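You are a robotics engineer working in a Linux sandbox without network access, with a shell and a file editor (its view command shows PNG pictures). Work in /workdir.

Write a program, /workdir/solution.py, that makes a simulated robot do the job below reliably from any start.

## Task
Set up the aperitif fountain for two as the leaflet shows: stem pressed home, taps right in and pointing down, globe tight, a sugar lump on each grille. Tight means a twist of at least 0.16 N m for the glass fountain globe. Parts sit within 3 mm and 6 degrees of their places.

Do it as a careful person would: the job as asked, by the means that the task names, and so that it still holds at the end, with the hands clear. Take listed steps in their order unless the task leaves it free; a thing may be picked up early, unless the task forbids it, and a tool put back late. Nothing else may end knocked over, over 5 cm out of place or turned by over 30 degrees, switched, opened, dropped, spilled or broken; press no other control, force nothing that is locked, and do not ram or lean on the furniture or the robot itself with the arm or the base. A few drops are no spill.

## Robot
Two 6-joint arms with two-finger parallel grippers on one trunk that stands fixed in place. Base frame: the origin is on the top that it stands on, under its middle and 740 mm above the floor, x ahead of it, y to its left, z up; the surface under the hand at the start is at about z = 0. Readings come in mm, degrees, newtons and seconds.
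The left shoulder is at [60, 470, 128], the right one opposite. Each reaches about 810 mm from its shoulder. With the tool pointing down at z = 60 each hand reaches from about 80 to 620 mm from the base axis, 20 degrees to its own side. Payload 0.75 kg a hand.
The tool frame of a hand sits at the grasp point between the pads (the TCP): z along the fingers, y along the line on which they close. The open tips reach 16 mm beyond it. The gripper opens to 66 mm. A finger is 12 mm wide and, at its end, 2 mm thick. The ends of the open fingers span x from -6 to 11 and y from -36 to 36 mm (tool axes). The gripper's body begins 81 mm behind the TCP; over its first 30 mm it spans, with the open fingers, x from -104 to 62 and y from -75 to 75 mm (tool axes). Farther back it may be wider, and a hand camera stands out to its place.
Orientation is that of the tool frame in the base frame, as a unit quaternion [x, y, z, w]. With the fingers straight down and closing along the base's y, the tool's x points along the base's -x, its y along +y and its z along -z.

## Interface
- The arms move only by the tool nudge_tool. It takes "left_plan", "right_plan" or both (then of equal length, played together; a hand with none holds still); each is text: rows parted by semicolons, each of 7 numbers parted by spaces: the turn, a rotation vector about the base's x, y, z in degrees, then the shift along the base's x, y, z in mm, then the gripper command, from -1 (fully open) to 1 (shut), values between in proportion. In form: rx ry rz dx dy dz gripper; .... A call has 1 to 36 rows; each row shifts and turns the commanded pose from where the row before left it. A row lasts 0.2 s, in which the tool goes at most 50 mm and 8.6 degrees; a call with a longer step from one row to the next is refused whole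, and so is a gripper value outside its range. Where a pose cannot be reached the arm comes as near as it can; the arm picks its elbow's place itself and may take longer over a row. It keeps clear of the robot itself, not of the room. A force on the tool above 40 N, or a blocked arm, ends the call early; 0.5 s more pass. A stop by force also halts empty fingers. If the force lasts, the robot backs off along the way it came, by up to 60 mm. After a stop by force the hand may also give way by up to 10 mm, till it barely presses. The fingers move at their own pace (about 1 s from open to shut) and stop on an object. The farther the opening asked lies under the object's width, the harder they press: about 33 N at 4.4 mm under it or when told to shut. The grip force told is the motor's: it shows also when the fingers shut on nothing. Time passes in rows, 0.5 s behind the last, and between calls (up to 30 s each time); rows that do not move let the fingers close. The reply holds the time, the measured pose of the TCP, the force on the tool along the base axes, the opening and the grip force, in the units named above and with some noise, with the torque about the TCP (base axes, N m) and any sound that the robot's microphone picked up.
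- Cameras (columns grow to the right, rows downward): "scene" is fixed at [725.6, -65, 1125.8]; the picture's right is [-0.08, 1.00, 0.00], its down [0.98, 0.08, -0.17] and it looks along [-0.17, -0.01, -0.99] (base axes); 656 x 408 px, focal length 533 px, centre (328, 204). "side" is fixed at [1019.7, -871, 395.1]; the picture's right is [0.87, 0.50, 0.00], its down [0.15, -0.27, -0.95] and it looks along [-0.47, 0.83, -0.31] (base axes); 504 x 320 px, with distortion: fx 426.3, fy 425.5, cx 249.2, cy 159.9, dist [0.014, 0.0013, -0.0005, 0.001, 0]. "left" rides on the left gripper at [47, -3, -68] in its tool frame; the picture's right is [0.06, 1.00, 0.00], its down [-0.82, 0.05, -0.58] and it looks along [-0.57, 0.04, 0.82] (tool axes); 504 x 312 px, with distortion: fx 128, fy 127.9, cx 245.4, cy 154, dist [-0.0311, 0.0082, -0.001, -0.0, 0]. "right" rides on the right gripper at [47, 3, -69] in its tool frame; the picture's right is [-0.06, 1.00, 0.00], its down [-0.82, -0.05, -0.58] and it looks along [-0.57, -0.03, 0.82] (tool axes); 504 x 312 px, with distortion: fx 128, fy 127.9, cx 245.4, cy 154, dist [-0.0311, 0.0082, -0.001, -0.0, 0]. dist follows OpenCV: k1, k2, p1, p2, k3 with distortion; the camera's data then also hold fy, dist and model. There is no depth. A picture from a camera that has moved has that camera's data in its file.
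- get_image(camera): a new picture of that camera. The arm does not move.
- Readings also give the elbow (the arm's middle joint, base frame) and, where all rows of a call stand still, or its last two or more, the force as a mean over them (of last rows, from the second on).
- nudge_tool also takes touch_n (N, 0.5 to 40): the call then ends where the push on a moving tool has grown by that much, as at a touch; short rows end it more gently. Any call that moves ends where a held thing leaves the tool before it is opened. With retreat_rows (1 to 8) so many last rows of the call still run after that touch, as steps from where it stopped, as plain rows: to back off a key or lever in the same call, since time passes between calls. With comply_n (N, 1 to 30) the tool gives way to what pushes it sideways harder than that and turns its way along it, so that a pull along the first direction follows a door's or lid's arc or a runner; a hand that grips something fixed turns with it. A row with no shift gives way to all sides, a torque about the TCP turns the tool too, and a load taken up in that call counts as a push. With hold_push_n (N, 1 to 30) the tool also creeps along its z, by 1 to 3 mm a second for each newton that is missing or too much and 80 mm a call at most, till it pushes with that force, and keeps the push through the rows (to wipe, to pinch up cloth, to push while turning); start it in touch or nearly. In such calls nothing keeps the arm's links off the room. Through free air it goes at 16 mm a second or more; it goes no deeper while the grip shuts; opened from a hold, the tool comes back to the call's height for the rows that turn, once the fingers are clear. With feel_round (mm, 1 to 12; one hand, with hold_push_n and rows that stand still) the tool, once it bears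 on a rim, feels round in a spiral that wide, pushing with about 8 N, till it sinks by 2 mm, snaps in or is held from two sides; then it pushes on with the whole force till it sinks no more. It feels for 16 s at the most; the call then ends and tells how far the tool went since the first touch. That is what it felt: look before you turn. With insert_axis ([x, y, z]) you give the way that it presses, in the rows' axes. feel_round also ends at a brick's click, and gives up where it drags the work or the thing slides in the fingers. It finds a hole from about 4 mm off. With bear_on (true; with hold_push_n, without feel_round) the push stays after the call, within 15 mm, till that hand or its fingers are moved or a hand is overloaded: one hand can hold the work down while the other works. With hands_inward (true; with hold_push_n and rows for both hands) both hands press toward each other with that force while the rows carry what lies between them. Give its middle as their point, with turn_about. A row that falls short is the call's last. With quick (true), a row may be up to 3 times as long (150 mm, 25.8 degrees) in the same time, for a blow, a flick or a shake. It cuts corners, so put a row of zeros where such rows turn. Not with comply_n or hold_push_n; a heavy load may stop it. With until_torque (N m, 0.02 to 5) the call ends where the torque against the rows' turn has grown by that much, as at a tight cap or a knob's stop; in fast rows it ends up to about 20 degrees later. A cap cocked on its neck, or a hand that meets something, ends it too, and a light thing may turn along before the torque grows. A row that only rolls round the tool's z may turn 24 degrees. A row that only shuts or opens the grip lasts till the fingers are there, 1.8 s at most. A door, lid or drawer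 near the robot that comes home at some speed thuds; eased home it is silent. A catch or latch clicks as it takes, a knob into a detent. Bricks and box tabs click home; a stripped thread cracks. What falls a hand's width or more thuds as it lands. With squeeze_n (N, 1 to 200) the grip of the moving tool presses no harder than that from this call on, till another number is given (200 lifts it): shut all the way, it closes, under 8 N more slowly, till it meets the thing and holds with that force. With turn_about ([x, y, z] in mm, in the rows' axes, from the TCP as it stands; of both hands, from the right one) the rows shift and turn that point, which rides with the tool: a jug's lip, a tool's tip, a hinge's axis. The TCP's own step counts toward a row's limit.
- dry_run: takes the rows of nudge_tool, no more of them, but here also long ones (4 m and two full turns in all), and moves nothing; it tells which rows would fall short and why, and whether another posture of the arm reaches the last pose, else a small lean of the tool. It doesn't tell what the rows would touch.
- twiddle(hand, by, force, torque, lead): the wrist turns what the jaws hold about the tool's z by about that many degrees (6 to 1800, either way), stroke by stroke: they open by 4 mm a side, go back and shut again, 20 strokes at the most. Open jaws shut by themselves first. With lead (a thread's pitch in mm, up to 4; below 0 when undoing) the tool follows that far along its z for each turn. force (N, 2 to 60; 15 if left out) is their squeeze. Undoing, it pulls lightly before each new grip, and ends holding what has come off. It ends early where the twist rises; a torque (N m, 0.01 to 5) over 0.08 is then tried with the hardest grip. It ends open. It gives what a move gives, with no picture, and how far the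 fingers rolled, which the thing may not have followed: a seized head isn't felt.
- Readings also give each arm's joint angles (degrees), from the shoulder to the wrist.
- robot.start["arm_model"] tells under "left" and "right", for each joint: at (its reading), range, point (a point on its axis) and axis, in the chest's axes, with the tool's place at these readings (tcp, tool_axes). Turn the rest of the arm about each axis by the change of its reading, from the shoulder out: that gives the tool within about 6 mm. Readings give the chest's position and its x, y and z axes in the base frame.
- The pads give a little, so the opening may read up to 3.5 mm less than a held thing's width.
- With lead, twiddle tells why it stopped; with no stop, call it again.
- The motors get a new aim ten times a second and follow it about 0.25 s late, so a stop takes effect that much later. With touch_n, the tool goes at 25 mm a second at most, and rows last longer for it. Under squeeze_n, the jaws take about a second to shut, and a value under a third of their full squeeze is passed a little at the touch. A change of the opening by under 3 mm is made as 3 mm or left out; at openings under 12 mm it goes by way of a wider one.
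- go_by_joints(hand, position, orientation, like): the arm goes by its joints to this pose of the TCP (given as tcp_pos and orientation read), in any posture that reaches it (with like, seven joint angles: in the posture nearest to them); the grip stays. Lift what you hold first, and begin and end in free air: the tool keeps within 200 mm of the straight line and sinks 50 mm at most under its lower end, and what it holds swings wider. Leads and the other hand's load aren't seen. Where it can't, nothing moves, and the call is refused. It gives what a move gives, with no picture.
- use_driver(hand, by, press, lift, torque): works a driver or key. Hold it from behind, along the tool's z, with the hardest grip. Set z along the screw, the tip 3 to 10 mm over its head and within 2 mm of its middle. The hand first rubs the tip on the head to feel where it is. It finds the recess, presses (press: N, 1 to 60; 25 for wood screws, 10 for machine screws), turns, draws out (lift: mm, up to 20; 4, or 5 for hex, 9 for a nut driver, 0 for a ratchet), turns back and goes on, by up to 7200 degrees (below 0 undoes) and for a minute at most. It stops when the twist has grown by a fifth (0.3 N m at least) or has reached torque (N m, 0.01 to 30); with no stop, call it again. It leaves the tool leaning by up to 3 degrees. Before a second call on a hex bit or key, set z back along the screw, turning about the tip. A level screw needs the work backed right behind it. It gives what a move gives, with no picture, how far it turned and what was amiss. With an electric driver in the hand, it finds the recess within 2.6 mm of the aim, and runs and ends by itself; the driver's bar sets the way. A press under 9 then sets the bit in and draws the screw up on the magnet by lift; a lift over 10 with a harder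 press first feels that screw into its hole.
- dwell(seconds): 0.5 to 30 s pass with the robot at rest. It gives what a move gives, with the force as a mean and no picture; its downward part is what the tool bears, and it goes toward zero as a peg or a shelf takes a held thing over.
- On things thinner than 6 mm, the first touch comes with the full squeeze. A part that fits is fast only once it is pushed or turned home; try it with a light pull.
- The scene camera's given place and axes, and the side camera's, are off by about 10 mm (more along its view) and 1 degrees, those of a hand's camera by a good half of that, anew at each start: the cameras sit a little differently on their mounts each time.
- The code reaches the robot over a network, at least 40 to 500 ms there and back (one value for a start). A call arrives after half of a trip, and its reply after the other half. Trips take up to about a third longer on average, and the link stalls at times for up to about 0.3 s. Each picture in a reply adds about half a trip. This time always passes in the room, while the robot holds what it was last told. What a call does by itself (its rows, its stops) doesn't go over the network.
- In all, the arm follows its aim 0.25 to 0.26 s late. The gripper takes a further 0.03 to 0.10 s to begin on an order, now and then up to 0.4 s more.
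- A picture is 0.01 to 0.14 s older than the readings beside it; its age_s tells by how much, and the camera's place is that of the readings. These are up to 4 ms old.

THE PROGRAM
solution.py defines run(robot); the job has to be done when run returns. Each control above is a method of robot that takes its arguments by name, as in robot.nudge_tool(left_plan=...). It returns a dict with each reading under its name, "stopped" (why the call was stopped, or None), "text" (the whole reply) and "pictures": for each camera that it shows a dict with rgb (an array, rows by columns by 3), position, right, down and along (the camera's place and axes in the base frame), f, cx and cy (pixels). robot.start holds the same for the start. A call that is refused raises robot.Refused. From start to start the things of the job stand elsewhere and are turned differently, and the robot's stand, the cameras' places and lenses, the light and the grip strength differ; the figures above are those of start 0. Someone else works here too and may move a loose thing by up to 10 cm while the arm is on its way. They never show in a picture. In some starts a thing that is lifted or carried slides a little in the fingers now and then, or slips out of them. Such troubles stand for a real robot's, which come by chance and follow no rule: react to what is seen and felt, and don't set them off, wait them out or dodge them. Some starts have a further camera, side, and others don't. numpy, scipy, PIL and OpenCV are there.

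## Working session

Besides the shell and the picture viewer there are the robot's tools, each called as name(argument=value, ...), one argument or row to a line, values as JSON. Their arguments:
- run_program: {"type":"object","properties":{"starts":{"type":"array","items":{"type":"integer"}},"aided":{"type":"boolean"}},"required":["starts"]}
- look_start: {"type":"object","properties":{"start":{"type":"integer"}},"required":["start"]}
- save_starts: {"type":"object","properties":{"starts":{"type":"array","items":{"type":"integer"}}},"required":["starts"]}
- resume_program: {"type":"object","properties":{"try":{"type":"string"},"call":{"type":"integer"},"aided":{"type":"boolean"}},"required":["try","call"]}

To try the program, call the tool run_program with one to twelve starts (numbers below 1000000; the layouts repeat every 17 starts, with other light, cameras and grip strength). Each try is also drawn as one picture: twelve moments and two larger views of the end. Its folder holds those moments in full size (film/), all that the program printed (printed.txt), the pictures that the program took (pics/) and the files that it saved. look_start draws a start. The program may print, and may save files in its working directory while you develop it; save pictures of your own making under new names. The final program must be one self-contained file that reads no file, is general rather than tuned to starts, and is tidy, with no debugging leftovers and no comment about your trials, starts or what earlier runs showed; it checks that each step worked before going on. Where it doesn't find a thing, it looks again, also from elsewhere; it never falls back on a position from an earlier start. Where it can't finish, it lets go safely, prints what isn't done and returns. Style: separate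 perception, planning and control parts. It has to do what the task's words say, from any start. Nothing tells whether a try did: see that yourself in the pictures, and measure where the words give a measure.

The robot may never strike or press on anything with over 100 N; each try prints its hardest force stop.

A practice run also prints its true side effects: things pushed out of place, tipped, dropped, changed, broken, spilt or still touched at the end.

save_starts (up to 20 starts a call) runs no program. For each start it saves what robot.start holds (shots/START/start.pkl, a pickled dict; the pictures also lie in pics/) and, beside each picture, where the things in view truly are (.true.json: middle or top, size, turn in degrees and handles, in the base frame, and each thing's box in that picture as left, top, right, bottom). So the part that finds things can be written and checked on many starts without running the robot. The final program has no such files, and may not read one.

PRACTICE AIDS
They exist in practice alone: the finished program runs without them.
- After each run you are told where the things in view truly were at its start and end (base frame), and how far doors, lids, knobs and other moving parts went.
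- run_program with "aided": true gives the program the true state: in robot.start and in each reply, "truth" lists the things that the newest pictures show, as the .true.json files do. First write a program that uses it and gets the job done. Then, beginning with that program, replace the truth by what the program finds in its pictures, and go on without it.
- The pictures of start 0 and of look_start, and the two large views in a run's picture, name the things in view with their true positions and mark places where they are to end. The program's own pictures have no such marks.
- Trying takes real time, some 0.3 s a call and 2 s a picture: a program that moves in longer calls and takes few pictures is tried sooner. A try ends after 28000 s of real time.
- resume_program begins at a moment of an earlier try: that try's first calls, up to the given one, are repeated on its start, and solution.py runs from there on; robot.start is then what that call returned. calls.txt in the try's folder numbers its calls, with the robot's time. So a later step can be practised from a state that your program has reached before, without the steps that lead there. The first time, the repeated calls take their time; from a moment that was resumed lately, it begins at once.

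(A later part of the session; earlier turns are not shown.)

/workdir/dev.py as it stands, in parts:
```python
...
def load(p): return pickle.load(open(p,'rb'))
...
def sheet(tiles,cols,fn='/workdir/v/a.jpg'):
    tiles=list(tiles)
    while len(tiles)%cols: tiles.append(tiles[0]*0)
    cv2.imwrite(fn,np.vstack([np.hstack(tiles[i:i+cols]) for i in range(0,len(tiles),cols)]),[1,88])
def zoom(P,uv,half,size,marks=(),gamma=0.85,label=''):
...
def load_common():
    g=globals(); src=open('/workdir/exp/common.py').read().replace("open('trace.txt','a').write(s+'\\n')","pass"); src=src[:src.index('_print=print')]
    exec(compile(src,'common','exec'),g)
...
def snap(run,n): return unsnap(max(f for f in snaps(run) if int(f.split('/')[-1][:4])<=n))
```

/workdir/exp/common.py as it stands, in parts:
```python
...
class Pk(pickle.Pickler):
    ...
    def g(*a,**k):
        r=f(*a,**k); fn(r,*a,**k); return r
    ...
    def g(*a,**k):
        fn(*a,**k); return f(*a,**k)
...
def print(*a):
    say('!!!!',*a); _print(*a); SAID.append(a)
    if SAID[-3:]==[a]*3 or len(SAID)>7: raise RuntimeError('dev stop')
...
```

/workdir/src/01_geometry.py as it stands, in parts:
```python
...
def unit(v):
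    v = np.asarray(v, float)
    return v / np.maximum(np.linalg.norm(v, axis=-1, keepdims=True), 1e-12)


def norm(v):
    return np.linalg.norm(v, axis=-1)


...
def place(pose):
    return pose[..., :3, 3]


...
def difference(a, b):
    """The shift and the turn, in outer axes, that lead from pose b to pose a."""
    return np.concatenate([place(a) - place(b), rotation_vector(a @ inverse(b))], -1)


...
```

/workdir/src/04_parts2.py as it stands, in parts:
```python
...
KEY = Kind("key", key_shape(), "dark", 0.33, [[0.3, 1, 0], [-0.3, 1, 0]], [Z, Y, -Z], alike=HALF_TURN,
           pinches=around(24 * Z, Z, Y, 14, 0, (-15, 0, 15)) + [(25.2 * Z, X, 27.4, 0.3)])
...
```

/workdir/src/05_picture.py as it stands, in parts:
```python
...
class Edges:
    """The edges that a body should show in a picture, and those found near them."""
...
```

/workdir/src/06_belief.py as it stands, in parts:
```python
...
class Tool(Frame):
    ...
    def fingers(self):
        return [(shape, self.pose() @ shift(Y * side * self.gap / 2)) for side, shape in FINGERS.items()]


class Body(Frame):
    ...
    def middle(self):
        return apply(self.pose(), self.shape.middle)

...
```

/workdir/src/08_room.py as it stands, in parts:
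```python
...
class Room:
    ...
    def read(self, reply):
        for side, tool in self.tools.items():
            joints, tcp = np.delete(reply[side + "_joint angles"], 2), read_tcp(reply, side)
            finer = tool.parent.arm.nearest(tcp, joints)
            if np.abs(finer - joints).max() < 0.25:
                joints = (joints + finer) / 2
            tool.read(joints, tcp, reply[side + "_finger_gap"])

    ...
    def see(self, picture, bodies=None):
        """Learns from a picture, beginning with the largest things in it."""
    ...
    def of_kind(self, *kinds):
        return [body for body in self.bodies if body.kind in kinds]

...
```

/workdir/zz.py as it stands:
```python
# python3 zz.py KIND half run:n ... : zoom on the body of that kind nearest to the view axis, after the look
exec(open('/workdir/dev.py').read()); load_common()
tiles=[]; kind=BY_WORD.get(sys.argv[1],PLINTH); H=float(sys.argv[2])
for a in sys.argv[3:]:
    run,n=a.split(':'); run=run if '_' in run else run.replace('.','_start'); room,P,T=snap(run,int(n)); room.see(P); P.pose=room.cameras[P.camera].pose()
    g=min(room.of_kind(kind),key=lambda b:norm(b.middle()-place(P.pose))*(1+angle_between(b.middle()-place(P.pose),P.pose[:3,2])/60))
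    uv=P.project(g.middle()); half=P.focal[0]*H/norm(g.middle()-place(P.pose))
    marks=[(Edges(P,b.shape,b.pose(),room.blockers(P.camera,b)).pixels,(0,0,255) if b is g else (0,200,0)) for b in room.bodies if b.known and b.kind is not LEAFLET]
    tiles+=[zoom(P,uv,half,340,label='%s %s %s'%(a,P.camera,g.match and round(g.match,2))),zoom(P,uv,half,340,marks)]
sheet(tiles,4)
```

View /workdir/v/a.jpg

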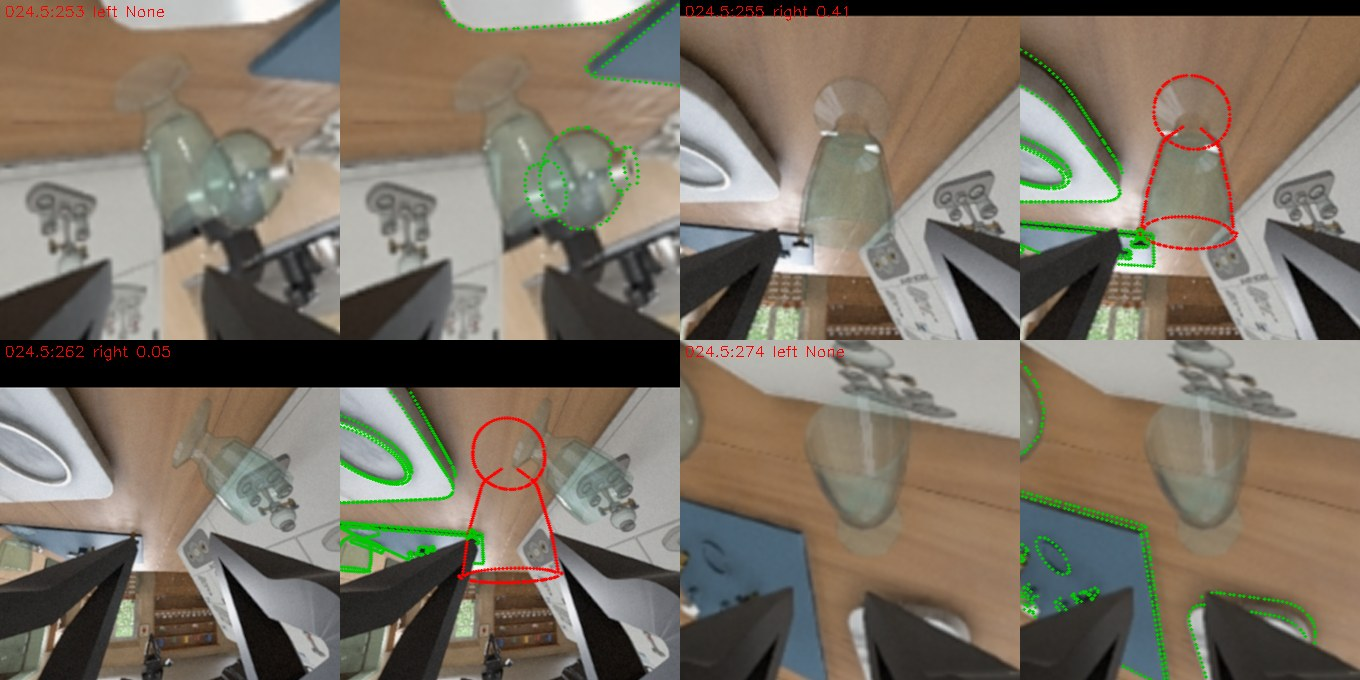

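```bash
cd /workdir && for f in runs/02[34]_start*/trace.txt; do grep -A3 "jaws .*(0, 18)" $f | grep -v "look\|^--" | sed 's/  */ /g; s/ miss.*gap/ gap/; s/ sur .*//' | cut -c1-70 | paste - - - | sed "s|^|${f:5:11} |" | cut -c1-200; done; python3 - <<'EOF'
import pickle
L=pickle.load(open('/workdir/runs/024_start5/log.pkl','rb'))
for n,name,k,r in L:
    if n in(259,260,261,263): print(n,name,r['t'],r['right_tcp_pos'],r['right_finger_gap'],r['right_gripper_force'],r['right_contact_force'],r.get('heard'),{a:(b if len(str(b))<20 else len(b.split(';'))) for a,b in k.items()})
EOF
```

```text
023_start0/  jaws 84 (0, 18) gap 50.90 grip 16.00	 glide 85 r gap 50.90	lifted 86 glass [-0.8 -1.1 -0.3 -0.9 0.5 0.2] 0.48 [578.0, -512.0, 90.
023_start0/  jaws 288 (0, 18) gap 49.80 grip 16.20	 glide 289 r gap 49.80	lifted 290 glass [-0.4 4.2 -0.6 -1.5 0. -0.4] 0.48 [261.0, -287.0, 86.
023_start0/  jaws 329 (0, 18) gap 50.90 grip 16.30	 # 330 ['stops so far: 1, the hardest at 40 N']	 glide 330 r gap 50.90
023_start1/  jaws 130 (0, 18) gap 51.00 grip 15.70	 glide 131 r gap 51.00	lifted 132 glass [-0.7 0.6 0.1 -0.6 -0.6 0.1] 0.43 [643.0, -233.0, 89.
023_start1/  jaws 197 (0, 18) gap 51.30 grip 17.20	 glide 198 l gap 51.30	lifted 199 glass [-0.2 0.2 -0.4 -0.7 0.1 -0. ] 0.35 [661.0, 140.0, 86.
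023_start12  jaws 694 (0, 18) gap 50.20 grip 15.80	 glide 695 r gap 50.20	lifted 696 glass [-0.8 -3.6 -1.5 2.1 1. 0.6] 0.40 [627.0, -194.0, 89.0
023_start12  jaws 773 (0, 18) gap 51.20 grip 16.80	 glide 774 l gap 51.20	lifted 775 glass [-1.6 2.3 -0.6 -0.8 0.5 -0.2] 0.41 [498.0, 389.0, 93.
024_start1/  jaws 75 (0, 18) gap 51.00 grip 15.70	 glide 76 r gap 51.00	lifted 77 glass [ 0.8 -0.2 1.3 0.3 -0.2 0. ] 0.40 [642.0, -233.0, 91.0
024_start1/  jaws 116 (0, 18) gap 51.30 grip 17.20	 glide 117 l gap 51.30	lifted 118 glass [-0.1 -0.3 0.4 -1.4 -0.6 -0. ] 0.35 [663.0, 141.0, 84
024_start2/  jaws 84 (0, 18) gap 51.30 grip 15.60	 glide 85 r gap 51.30	lifted 86 glass [-3.6 -2.7 -0.9 0.8 -2. 0.6] 0.34 [540.0, -212.0, 93.0
024_start2/  jaws 117 (0, 18) gap 50.20 grip 16.20	 glide 118 l gap 50.20	lifted 119 glass [ 0.9 2.2 -3.3 -1.9 -0.4 0.1] 0.45 [604.0, 467.0, 88.
024_start2/  jaws 330 (0, 18) gap 50.50 grip 15.60	 glide 331 l gap 50.50	lifted 332 glass [-0. -0.2 -0.9 0.6 -0.1 -0. ] 0.42 [285.0, 331.0, 85.
024_start2/  jaws 539 (0, 18) gap 51.30 grip 15.50	 glide 540 l gap 51.30	lifted 541 glass [ 0.4 1.6 -3. -1.2 0.7 0. ] 0.44 [449.0, 547.0, 86.0]
024_start3/  jaws 91 (0, 18) gap 51.50 grip 15.50	 glide 92 l gap 51.50	lifted 93 glass [ 0.8 0.1 -2.5 1. 2.2 0.1] 0.42 [491.0, 182.0, 91.0] 3
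024_start3/  jaws 299 (0, 18) gap 51.10 grip 14.80	 glide 300 l gap 51.10	lifted 301 glass [-0.2 -0.8 -0.2 0.4 2.2 -0.1] 0.49 [263.0, 363.0, 86.
024_start3/  jaws 490 (0, 18) gap 51.70 grip 16.70	 glide 491 l gap 51.70	lifted 492 glass [-1. -0.8 -1.1 -1. 3.3 -0.2] 0.45 [278.0, 348.0, 85.0
024_start3/  jaws 690 (0, 18) gap 51.70 grip 15.80	 glide 691 l gap 51.70	lifted 692 glass [-0.4 -0.7 -0.7 1.2 3. -0. ] 0.39 [273.0, 324.0, 86.0
024_start3/  jaws 891 (0, 18) gap 51.40 grip 17.10	 glide 892 l gap 51.40	lifted 893 glass [ 0. -0.6 -1. -0.1 1.6 -0. ] 0.51 [284.0, 349.0, 84.0
024_start5/  jaws 68 (0, 18) gap 50.30 grip 15.60	 glide 69 r gap 50.30	lifted 70 glass [ 0.9 0.5 -0.6 -1.2 1. -0.1] 0.44 [357.0, -51.0, 89.0]
024_start5/  jaws 260 (0, 18) gap 51.30 grip 16.10	 glide 261 r gap 46.60	lifted 262 glass [ 0.5 0.3 -0.4 0.1 -0.2 -0. ] 0.06 [301.0, 24.0, 40.0
024_start5/  jaws 281 (0, 18) gap 51.30 grip 16.20	 glide 282 l gap 51.30	lifted 283 glass [-0.4 -2.3 0.3 0. 0.3 -0.1] 0.48 [608.0, 265.0, 88.0]
259 nudge_tool 456.0 [347.8, 14.3, 68.5] 66.0 0.1 [-1.0, -1.6, -0.4] None {'right_plan': 8}
260 nudge_tool 457.4 [348.4, 15.5, 68.9] 51.3 16.1 [0.0, 0.2, -0.3] None {'right_plan': 1, 'squeeze_n': 18}
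261 nudge_tool 459.0 [348.7, 16.9, 115.7] 46.6 0.1 [-0.6, 0.1, -2.4] None {'right_plan': 5}
263 nudge_tool 460.9 [348.6, 16.9, 118.4] 0.7 0.2 [0.6, 0.9, -0.5] None {'right_plan': 21}
```

```bash
cd /workdir && sed -n '/choose key left/,/home 624/p' runs/024_start1/trace.txt | sed 's/  */ /g; s/ sur .*//; s/board:[0-9.]* //g' | cut -c1-130; python3 zz.py key 32 024.1:586 024.1:593 024.1:596 024.1:600 024.1:605 024.1:606
```

```text
choose key left cost 2.84 width 27.40 tilt 59.58 xup -0.86
 travel 583 r q [ 0. -20. 100. 0. 90. 0.] miss 
 travel 585 l q [ 20. 17. 127. -141. 25. 152.] miss [-0.6 1.5 -2.5 0.2 0.4 0.4]
 look 586 left key:0.57 (0.9s)
 glide 587 l miss [ 1. 0.9 -0.8 -0.1 -0.1 0.5] push 0.00 F [-2.4 -0.3 1.1] T [-0.01 0.07 0. ] gap 42.00
 look 588 left key:0.52 (0.8s)
 settle 588 l 1.0 [-0.6 1. 0.4 -0.8 0.4 0.4]
 glide 589 l miss [ 1.1 1.2 0.6 -0. -0.3 0.4] push 0.00 F [-2. -0.1 -0.5] T [ 0. 0.1 -0.06] gap 42.00
 settle 590 l 0.8 [-0. -0.5 0.5 0.2 -0.5 0.6]
 jaws 591 (0, 200) gap 27.00 grip 25.70
 glide 592 l miss [-0.2 1.9 -1.7 0.1 0.2 0.3] push 0.00 F [-1.4 0.4 -4.3] T [ 0.05 -0.09 0.05] gap 27.00
 look 593 left key:0.41 (0.8s)
lifted 593 key [-1.2 1.2 2.4 0.7 -0.1 0.7] 0.41 [587.0, 367.0, 66.0] -85.00 2 est [582.68 375.17 66.49] 90.60 1.59
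 travel 595 l q [ 41. 45. 39. 36. 46. -46.] miss [ 0.9 0.2 -0. -0.1 -0.4 0. ]
 look 596 left grille:0.35 stem:0.54 globe:0.47 tap:0.49 tap:0.47 key:0.22 key:0.36 (1.2s)
 glide 597 l miss [ 2.3 -0.3 -8.9 0. -0.2 0.3] push 0.00 F [ 7.3 -6.2 1.1] T [ 0.1 0.06 -0.08] gap 27.00
 travel 598 r q [32. 17. 79. 31. 41. 20.] miss 
 look 599 right plinth:0.67 grille:0.66 stem:0.54 tap:0.56 glass:0.23 lump:0.57 key:0.11 (1.0s)
 settle 604 l 0.2 [-0.1 0.1 0.1 0.1 -0. -0. ]
 look 605 left grille:0.33 stem:0.53 globe:0.39 tap:0.51 tap:0.51 lump:0.77 key:0.33 key:0.35 (0.9s)
 look 606 right plinth:0.69 grille:0.68 stem:0.60 tap:0.60 glass:0.23 lump:0.57 key:0.14 (1.2s)
 measured 606 [536.0, -55.0, 198.0] -159.00 1 est [530.81 -55.12 196.19] 16.46 1.87
 settle 609 l 0.6 [ 0.7 -0. 0.8 0.5 0.2 -0.2]
 glide 610 l miss [ 1.7 0.5 1.2 0.2 -0.2 0.3] push 0.00 F [ 8.8 -6. 0.4] T [ 0.08 0.04 -0.05] gap 27.00
 glide 611 l miss [ 1.2 0.5 0.8 0.2 -0.2 0.3] push 0.00 F [ 7. -5.7 0.9] T [ 0.07 0.05 -0.07] gap 27.00
 glide 612 l miss [ 1.1 0.3 2.5 0.1 -0.2 0.2] push 0.00 F [ 6.1 -4.5 1.3] T [ 0.13 0.06 -0.08] gap 27.00
 glide 613 l miss [ 1.1 0.2 1.9 0.1 -0.4 0.2] push 1.50 F [ 5.6 -3.6 0.8] T [ 0.02 0.05 -0.05] gap 27.00
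 glide 614 l miss [ 0.6 0.9 -1.7 0.4 -0.1 0. ] push 3.00 F [ 5.5 -5.5 0.2] T [-0.04 -0.05 0.02] gap 27.00
 glide 615 l miss [-0.2 0.4 0.3 0.5 -0.1 0.2] push 3.00 F [ 5.9 -5.1 2.6] T [ 0.11 0.11 -0.09] gap 27.00
 glide 616 l miss [ 0.8 -0.2 1.3 -0.4 0. 0.5] push 3.00 F [-2.4 0.6 5.6] T [-0.12 0. 0. ] gap 27.00
 pressed 616 left 1.05 push 3.00 
inside 616 [ 0.71 -0.66 11.55 -0.41 0.16 0.46]
 glide 617 l miss [ 1. 0.8 3.7 -0.1 -0.5 0.4] push 0.00 F [-6.1 4.8 -1.1] T [-0.08 -0.04 0.09] gap 27.00
 glide 618 l miss [ 1.2 0.9 2.6 0. -0.5 0.2] push 2.00 F [-5.5 5.3 0.7] T [-0.06 -0.11 0.04] gap 27.00
 glide 619 l miss [ 1.2 0.8 2.3 -0.1 -0.3 0. ] push 4.00 F [ 5.1 -0.9 9.9] T [ 0.05 0.06 -0.14] gap 27.00
 glide 620 l miss [ 1.3 0.9 2.8 -0.3 -0. 0.3] push 4.00 F [0.2 1.5 7.9] T [ 0.03 0.11 -0.11] gap 27.00
 glide 621 l miss [ 1.3 1. 2.6 -0.1 -0. 0.2] push 6.00 F [-0.8 1.5 10.9] T [-0.19 -0.06 0.1 ] gap 27.00
 glide 622 l miss [ 1.1 1. 3. -0.1 -0. 0.2] push 8.00 F [ 1.6 0.9 11.6] T [ 0.01 -0.08 0.01] gap 27.00
 glide 623 l miss [ 1.1 0.8 2.7 -0.2 0.1 0.2] push 10.00 F [ 4.1 -0.8 14. ] T [-0.03 0.09 -0.07] gap 27.00
 glide 624 l miss [ 1. 0.9 2.8 -0.2 0.1 0.2] push 12.00 F [ 1.8 0.2 15.3] T [-0.22 0. 0.06] gap 27.00
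 pressed 624 left 15.68 push 12.00 
home 624 [ 1.8 -0.13 10.68 -0.17 0.18 0.22] False
```

View /workdir/v/a.jpg

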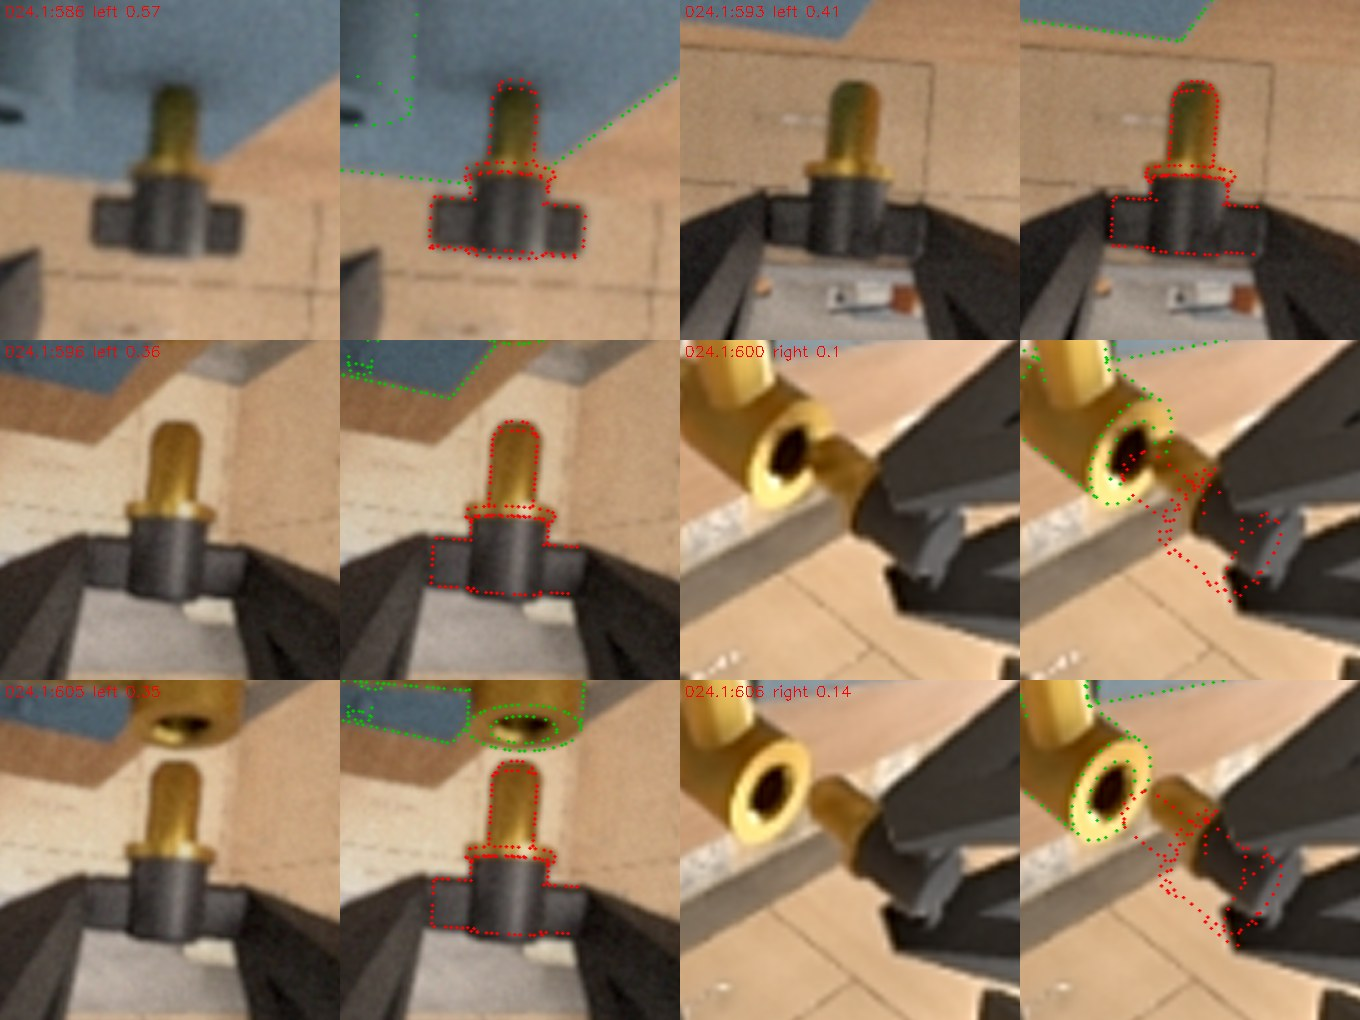

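```bash
cd /workdir && python3 - <<'EOF'
s=open('zz.py').read()
s=s.replace("    tiles+=[","    marks+=[(Edges(P,sh,po).pixels,(255,255,0)) for t in room.tools.values() for sh,po in t.fingers()]\n    if os.environ.get('ONE'): tiles.append(zoom(P,uv,half,int(os.environ['ONE']),marks,label='%s %s %s'%(a,P.camera,g.match and round(g.match,2)))); continue\n    tiles+=[").replace("sheet(tiles,4)","sheet(tiles,min(len(tiles),1400//tiles[0].shape[0]))")
open('zz.py','w').write(s)
EOF
ONE=460 python3 zz.py key 40 024.1:588 024.1:593 024.1:606 024.1:547 024.1:554 024.1:555; python3 - <<'EOF'
exec(open('/workdir/dev.py').read()); load_common()
for n in (538,586,588,593,596,605,606):
    room,P,T=snap('024_start1',n); k=[b for b in room.of_kind(KEY) if b.middle()[1]>-70][0]; m0=k.middle(); room.see(P)
    t=[x for x in T if x['name'].endswith('key')]; t=min(t,key=lambda x:norm(x['centre']-m0))
    los=unit(m0-place(P.pose))
    print(n,P.camera,t['centre'],t['size'],'before',m0,'after',k.middle(),'los',los,'mount',difference(room.cameras['left'].local,room.mounts['left']))
EOF
```

```text
538 left [588.0, 366.0, 23.0] [28.0, 16.0, 30.0] before [580.32 373.65  22.35] after [580.35 373.65  22.36] los [ 0.48  0.75 -0.46] mount [-5.22 -8.32  9.36 -0.01  0.13 -0.8 ]
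586 left [588.0, 366.0, 23.0] [28.0, 16.0, 30.0] before [580.53 373.86  22.41] after [580.78 372.92  23.18] los [ 0.97  0.1  -0.23] mount [-5.21 -8.34  9.37 -0.01  0.12 -0.8 ]
588 left [588.0, 366.0, 23.0] [28.0, 16.0, 30.0] before [580.78 372.92  23.18] after [581.9  373.19  23.1 ] los [ 0.97  0.12 -0.2 ] mount [-5.21 -8.34  9.37 -0.01  0.12 -0.8 ]
593 left [587.0, 367.0, 66.0] [28.0, 16.0, 30.0] before [580.86 373.46  67.58] after [582.68 375.17  66.49] los [ 0.98  0.15 -0.12] mount [-5.21 -8.37  9.36 -0.01  0.12 -0.82]
596 left [539.0, -56.0, 210.0] [28.0, 16.0, 30.0] before [532.   -54.05 210.25] after [533.34 -54.67 208.85] los [ 0.42 -0.9  -0.15] mount [-5.2  -8.37  9.35 -0.01  0.12 -0.82]
605 left [536.0, -55.0, 198.0] [28.0, 16.0, 30.0] before [530.2  -54.54 196.55] after [530.85 -55.02 196.15] los [ 0.42 -0.89 -0.15] mount [-5.2  -8.37  9.35 -0.01  0.12 -0.82]
606 right [536.0, -55.0, 198.0] [28.0, 16.0, 30.0] before [530.85 -55.02 196.15] after [530.81 -55.13 196.19] los [ 0.59  0.65 -0.48] mount [-5.2  -8.37  9.35 -0.01  0.12 -0.82]
```

View /workdir/v/a.jpg

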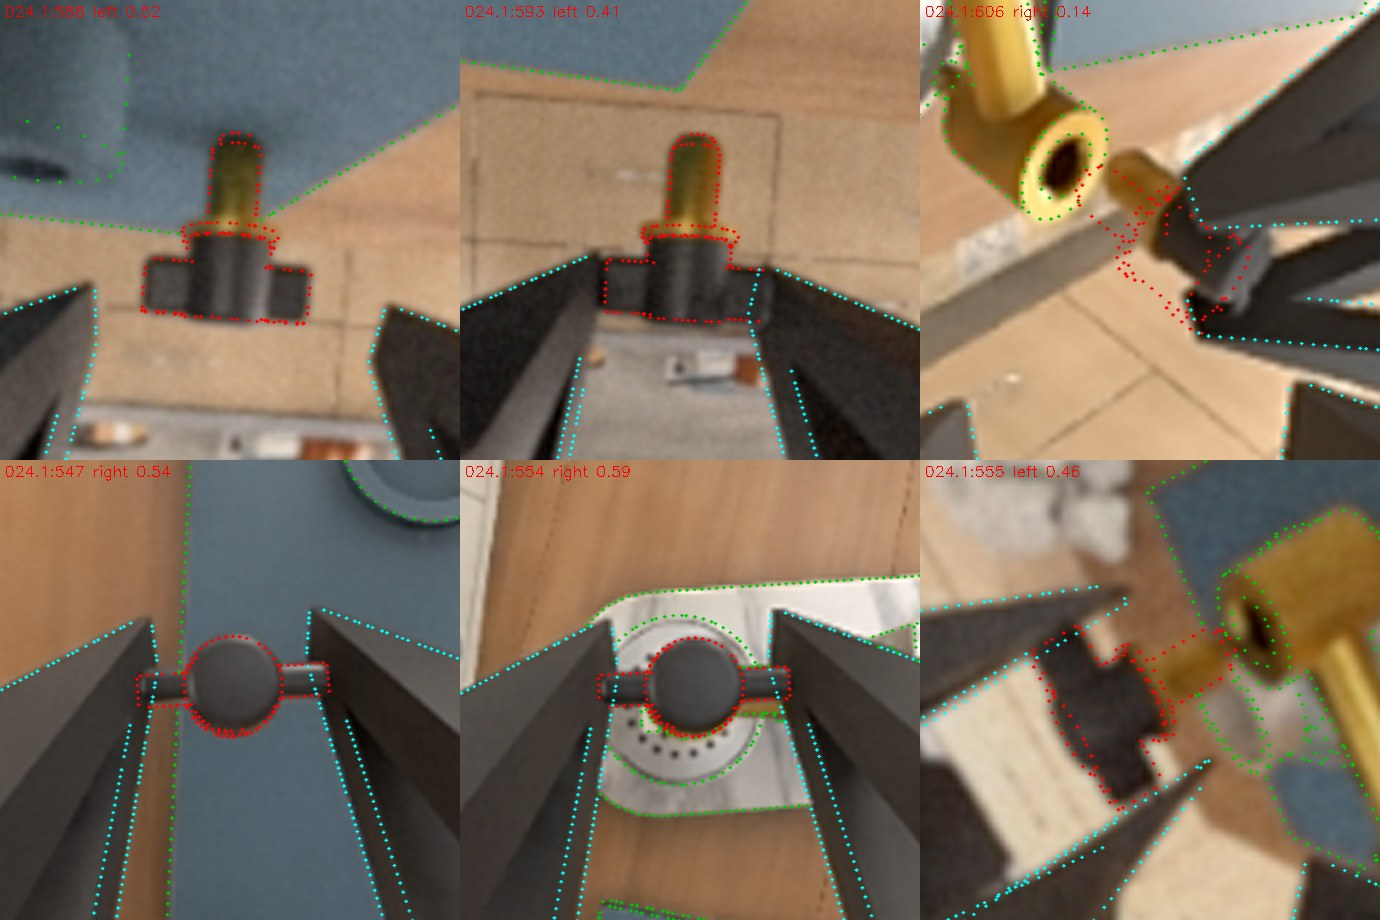

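```bash
cd /workdir && wc -l src/*.py exp/common.py
```

```text
   132 src/01_geometry.py
    69 src/02_arm.py
   153 src/03_shape.py
   100 src/04_parts.py
   171 src/04_parts2.py
   240 src/05_picture.py
   232 src/06_belief.py
    81 src/07_search.py
    42 src/07_search2.py
   179 src/08_room.py
   124 src/09_space.py
   196 src/10_grasp.py
   209 src/11_hand.py
   512 src/12_job.py
   129 src/kin0.py
   132 exp/common.py
  2701 total
```

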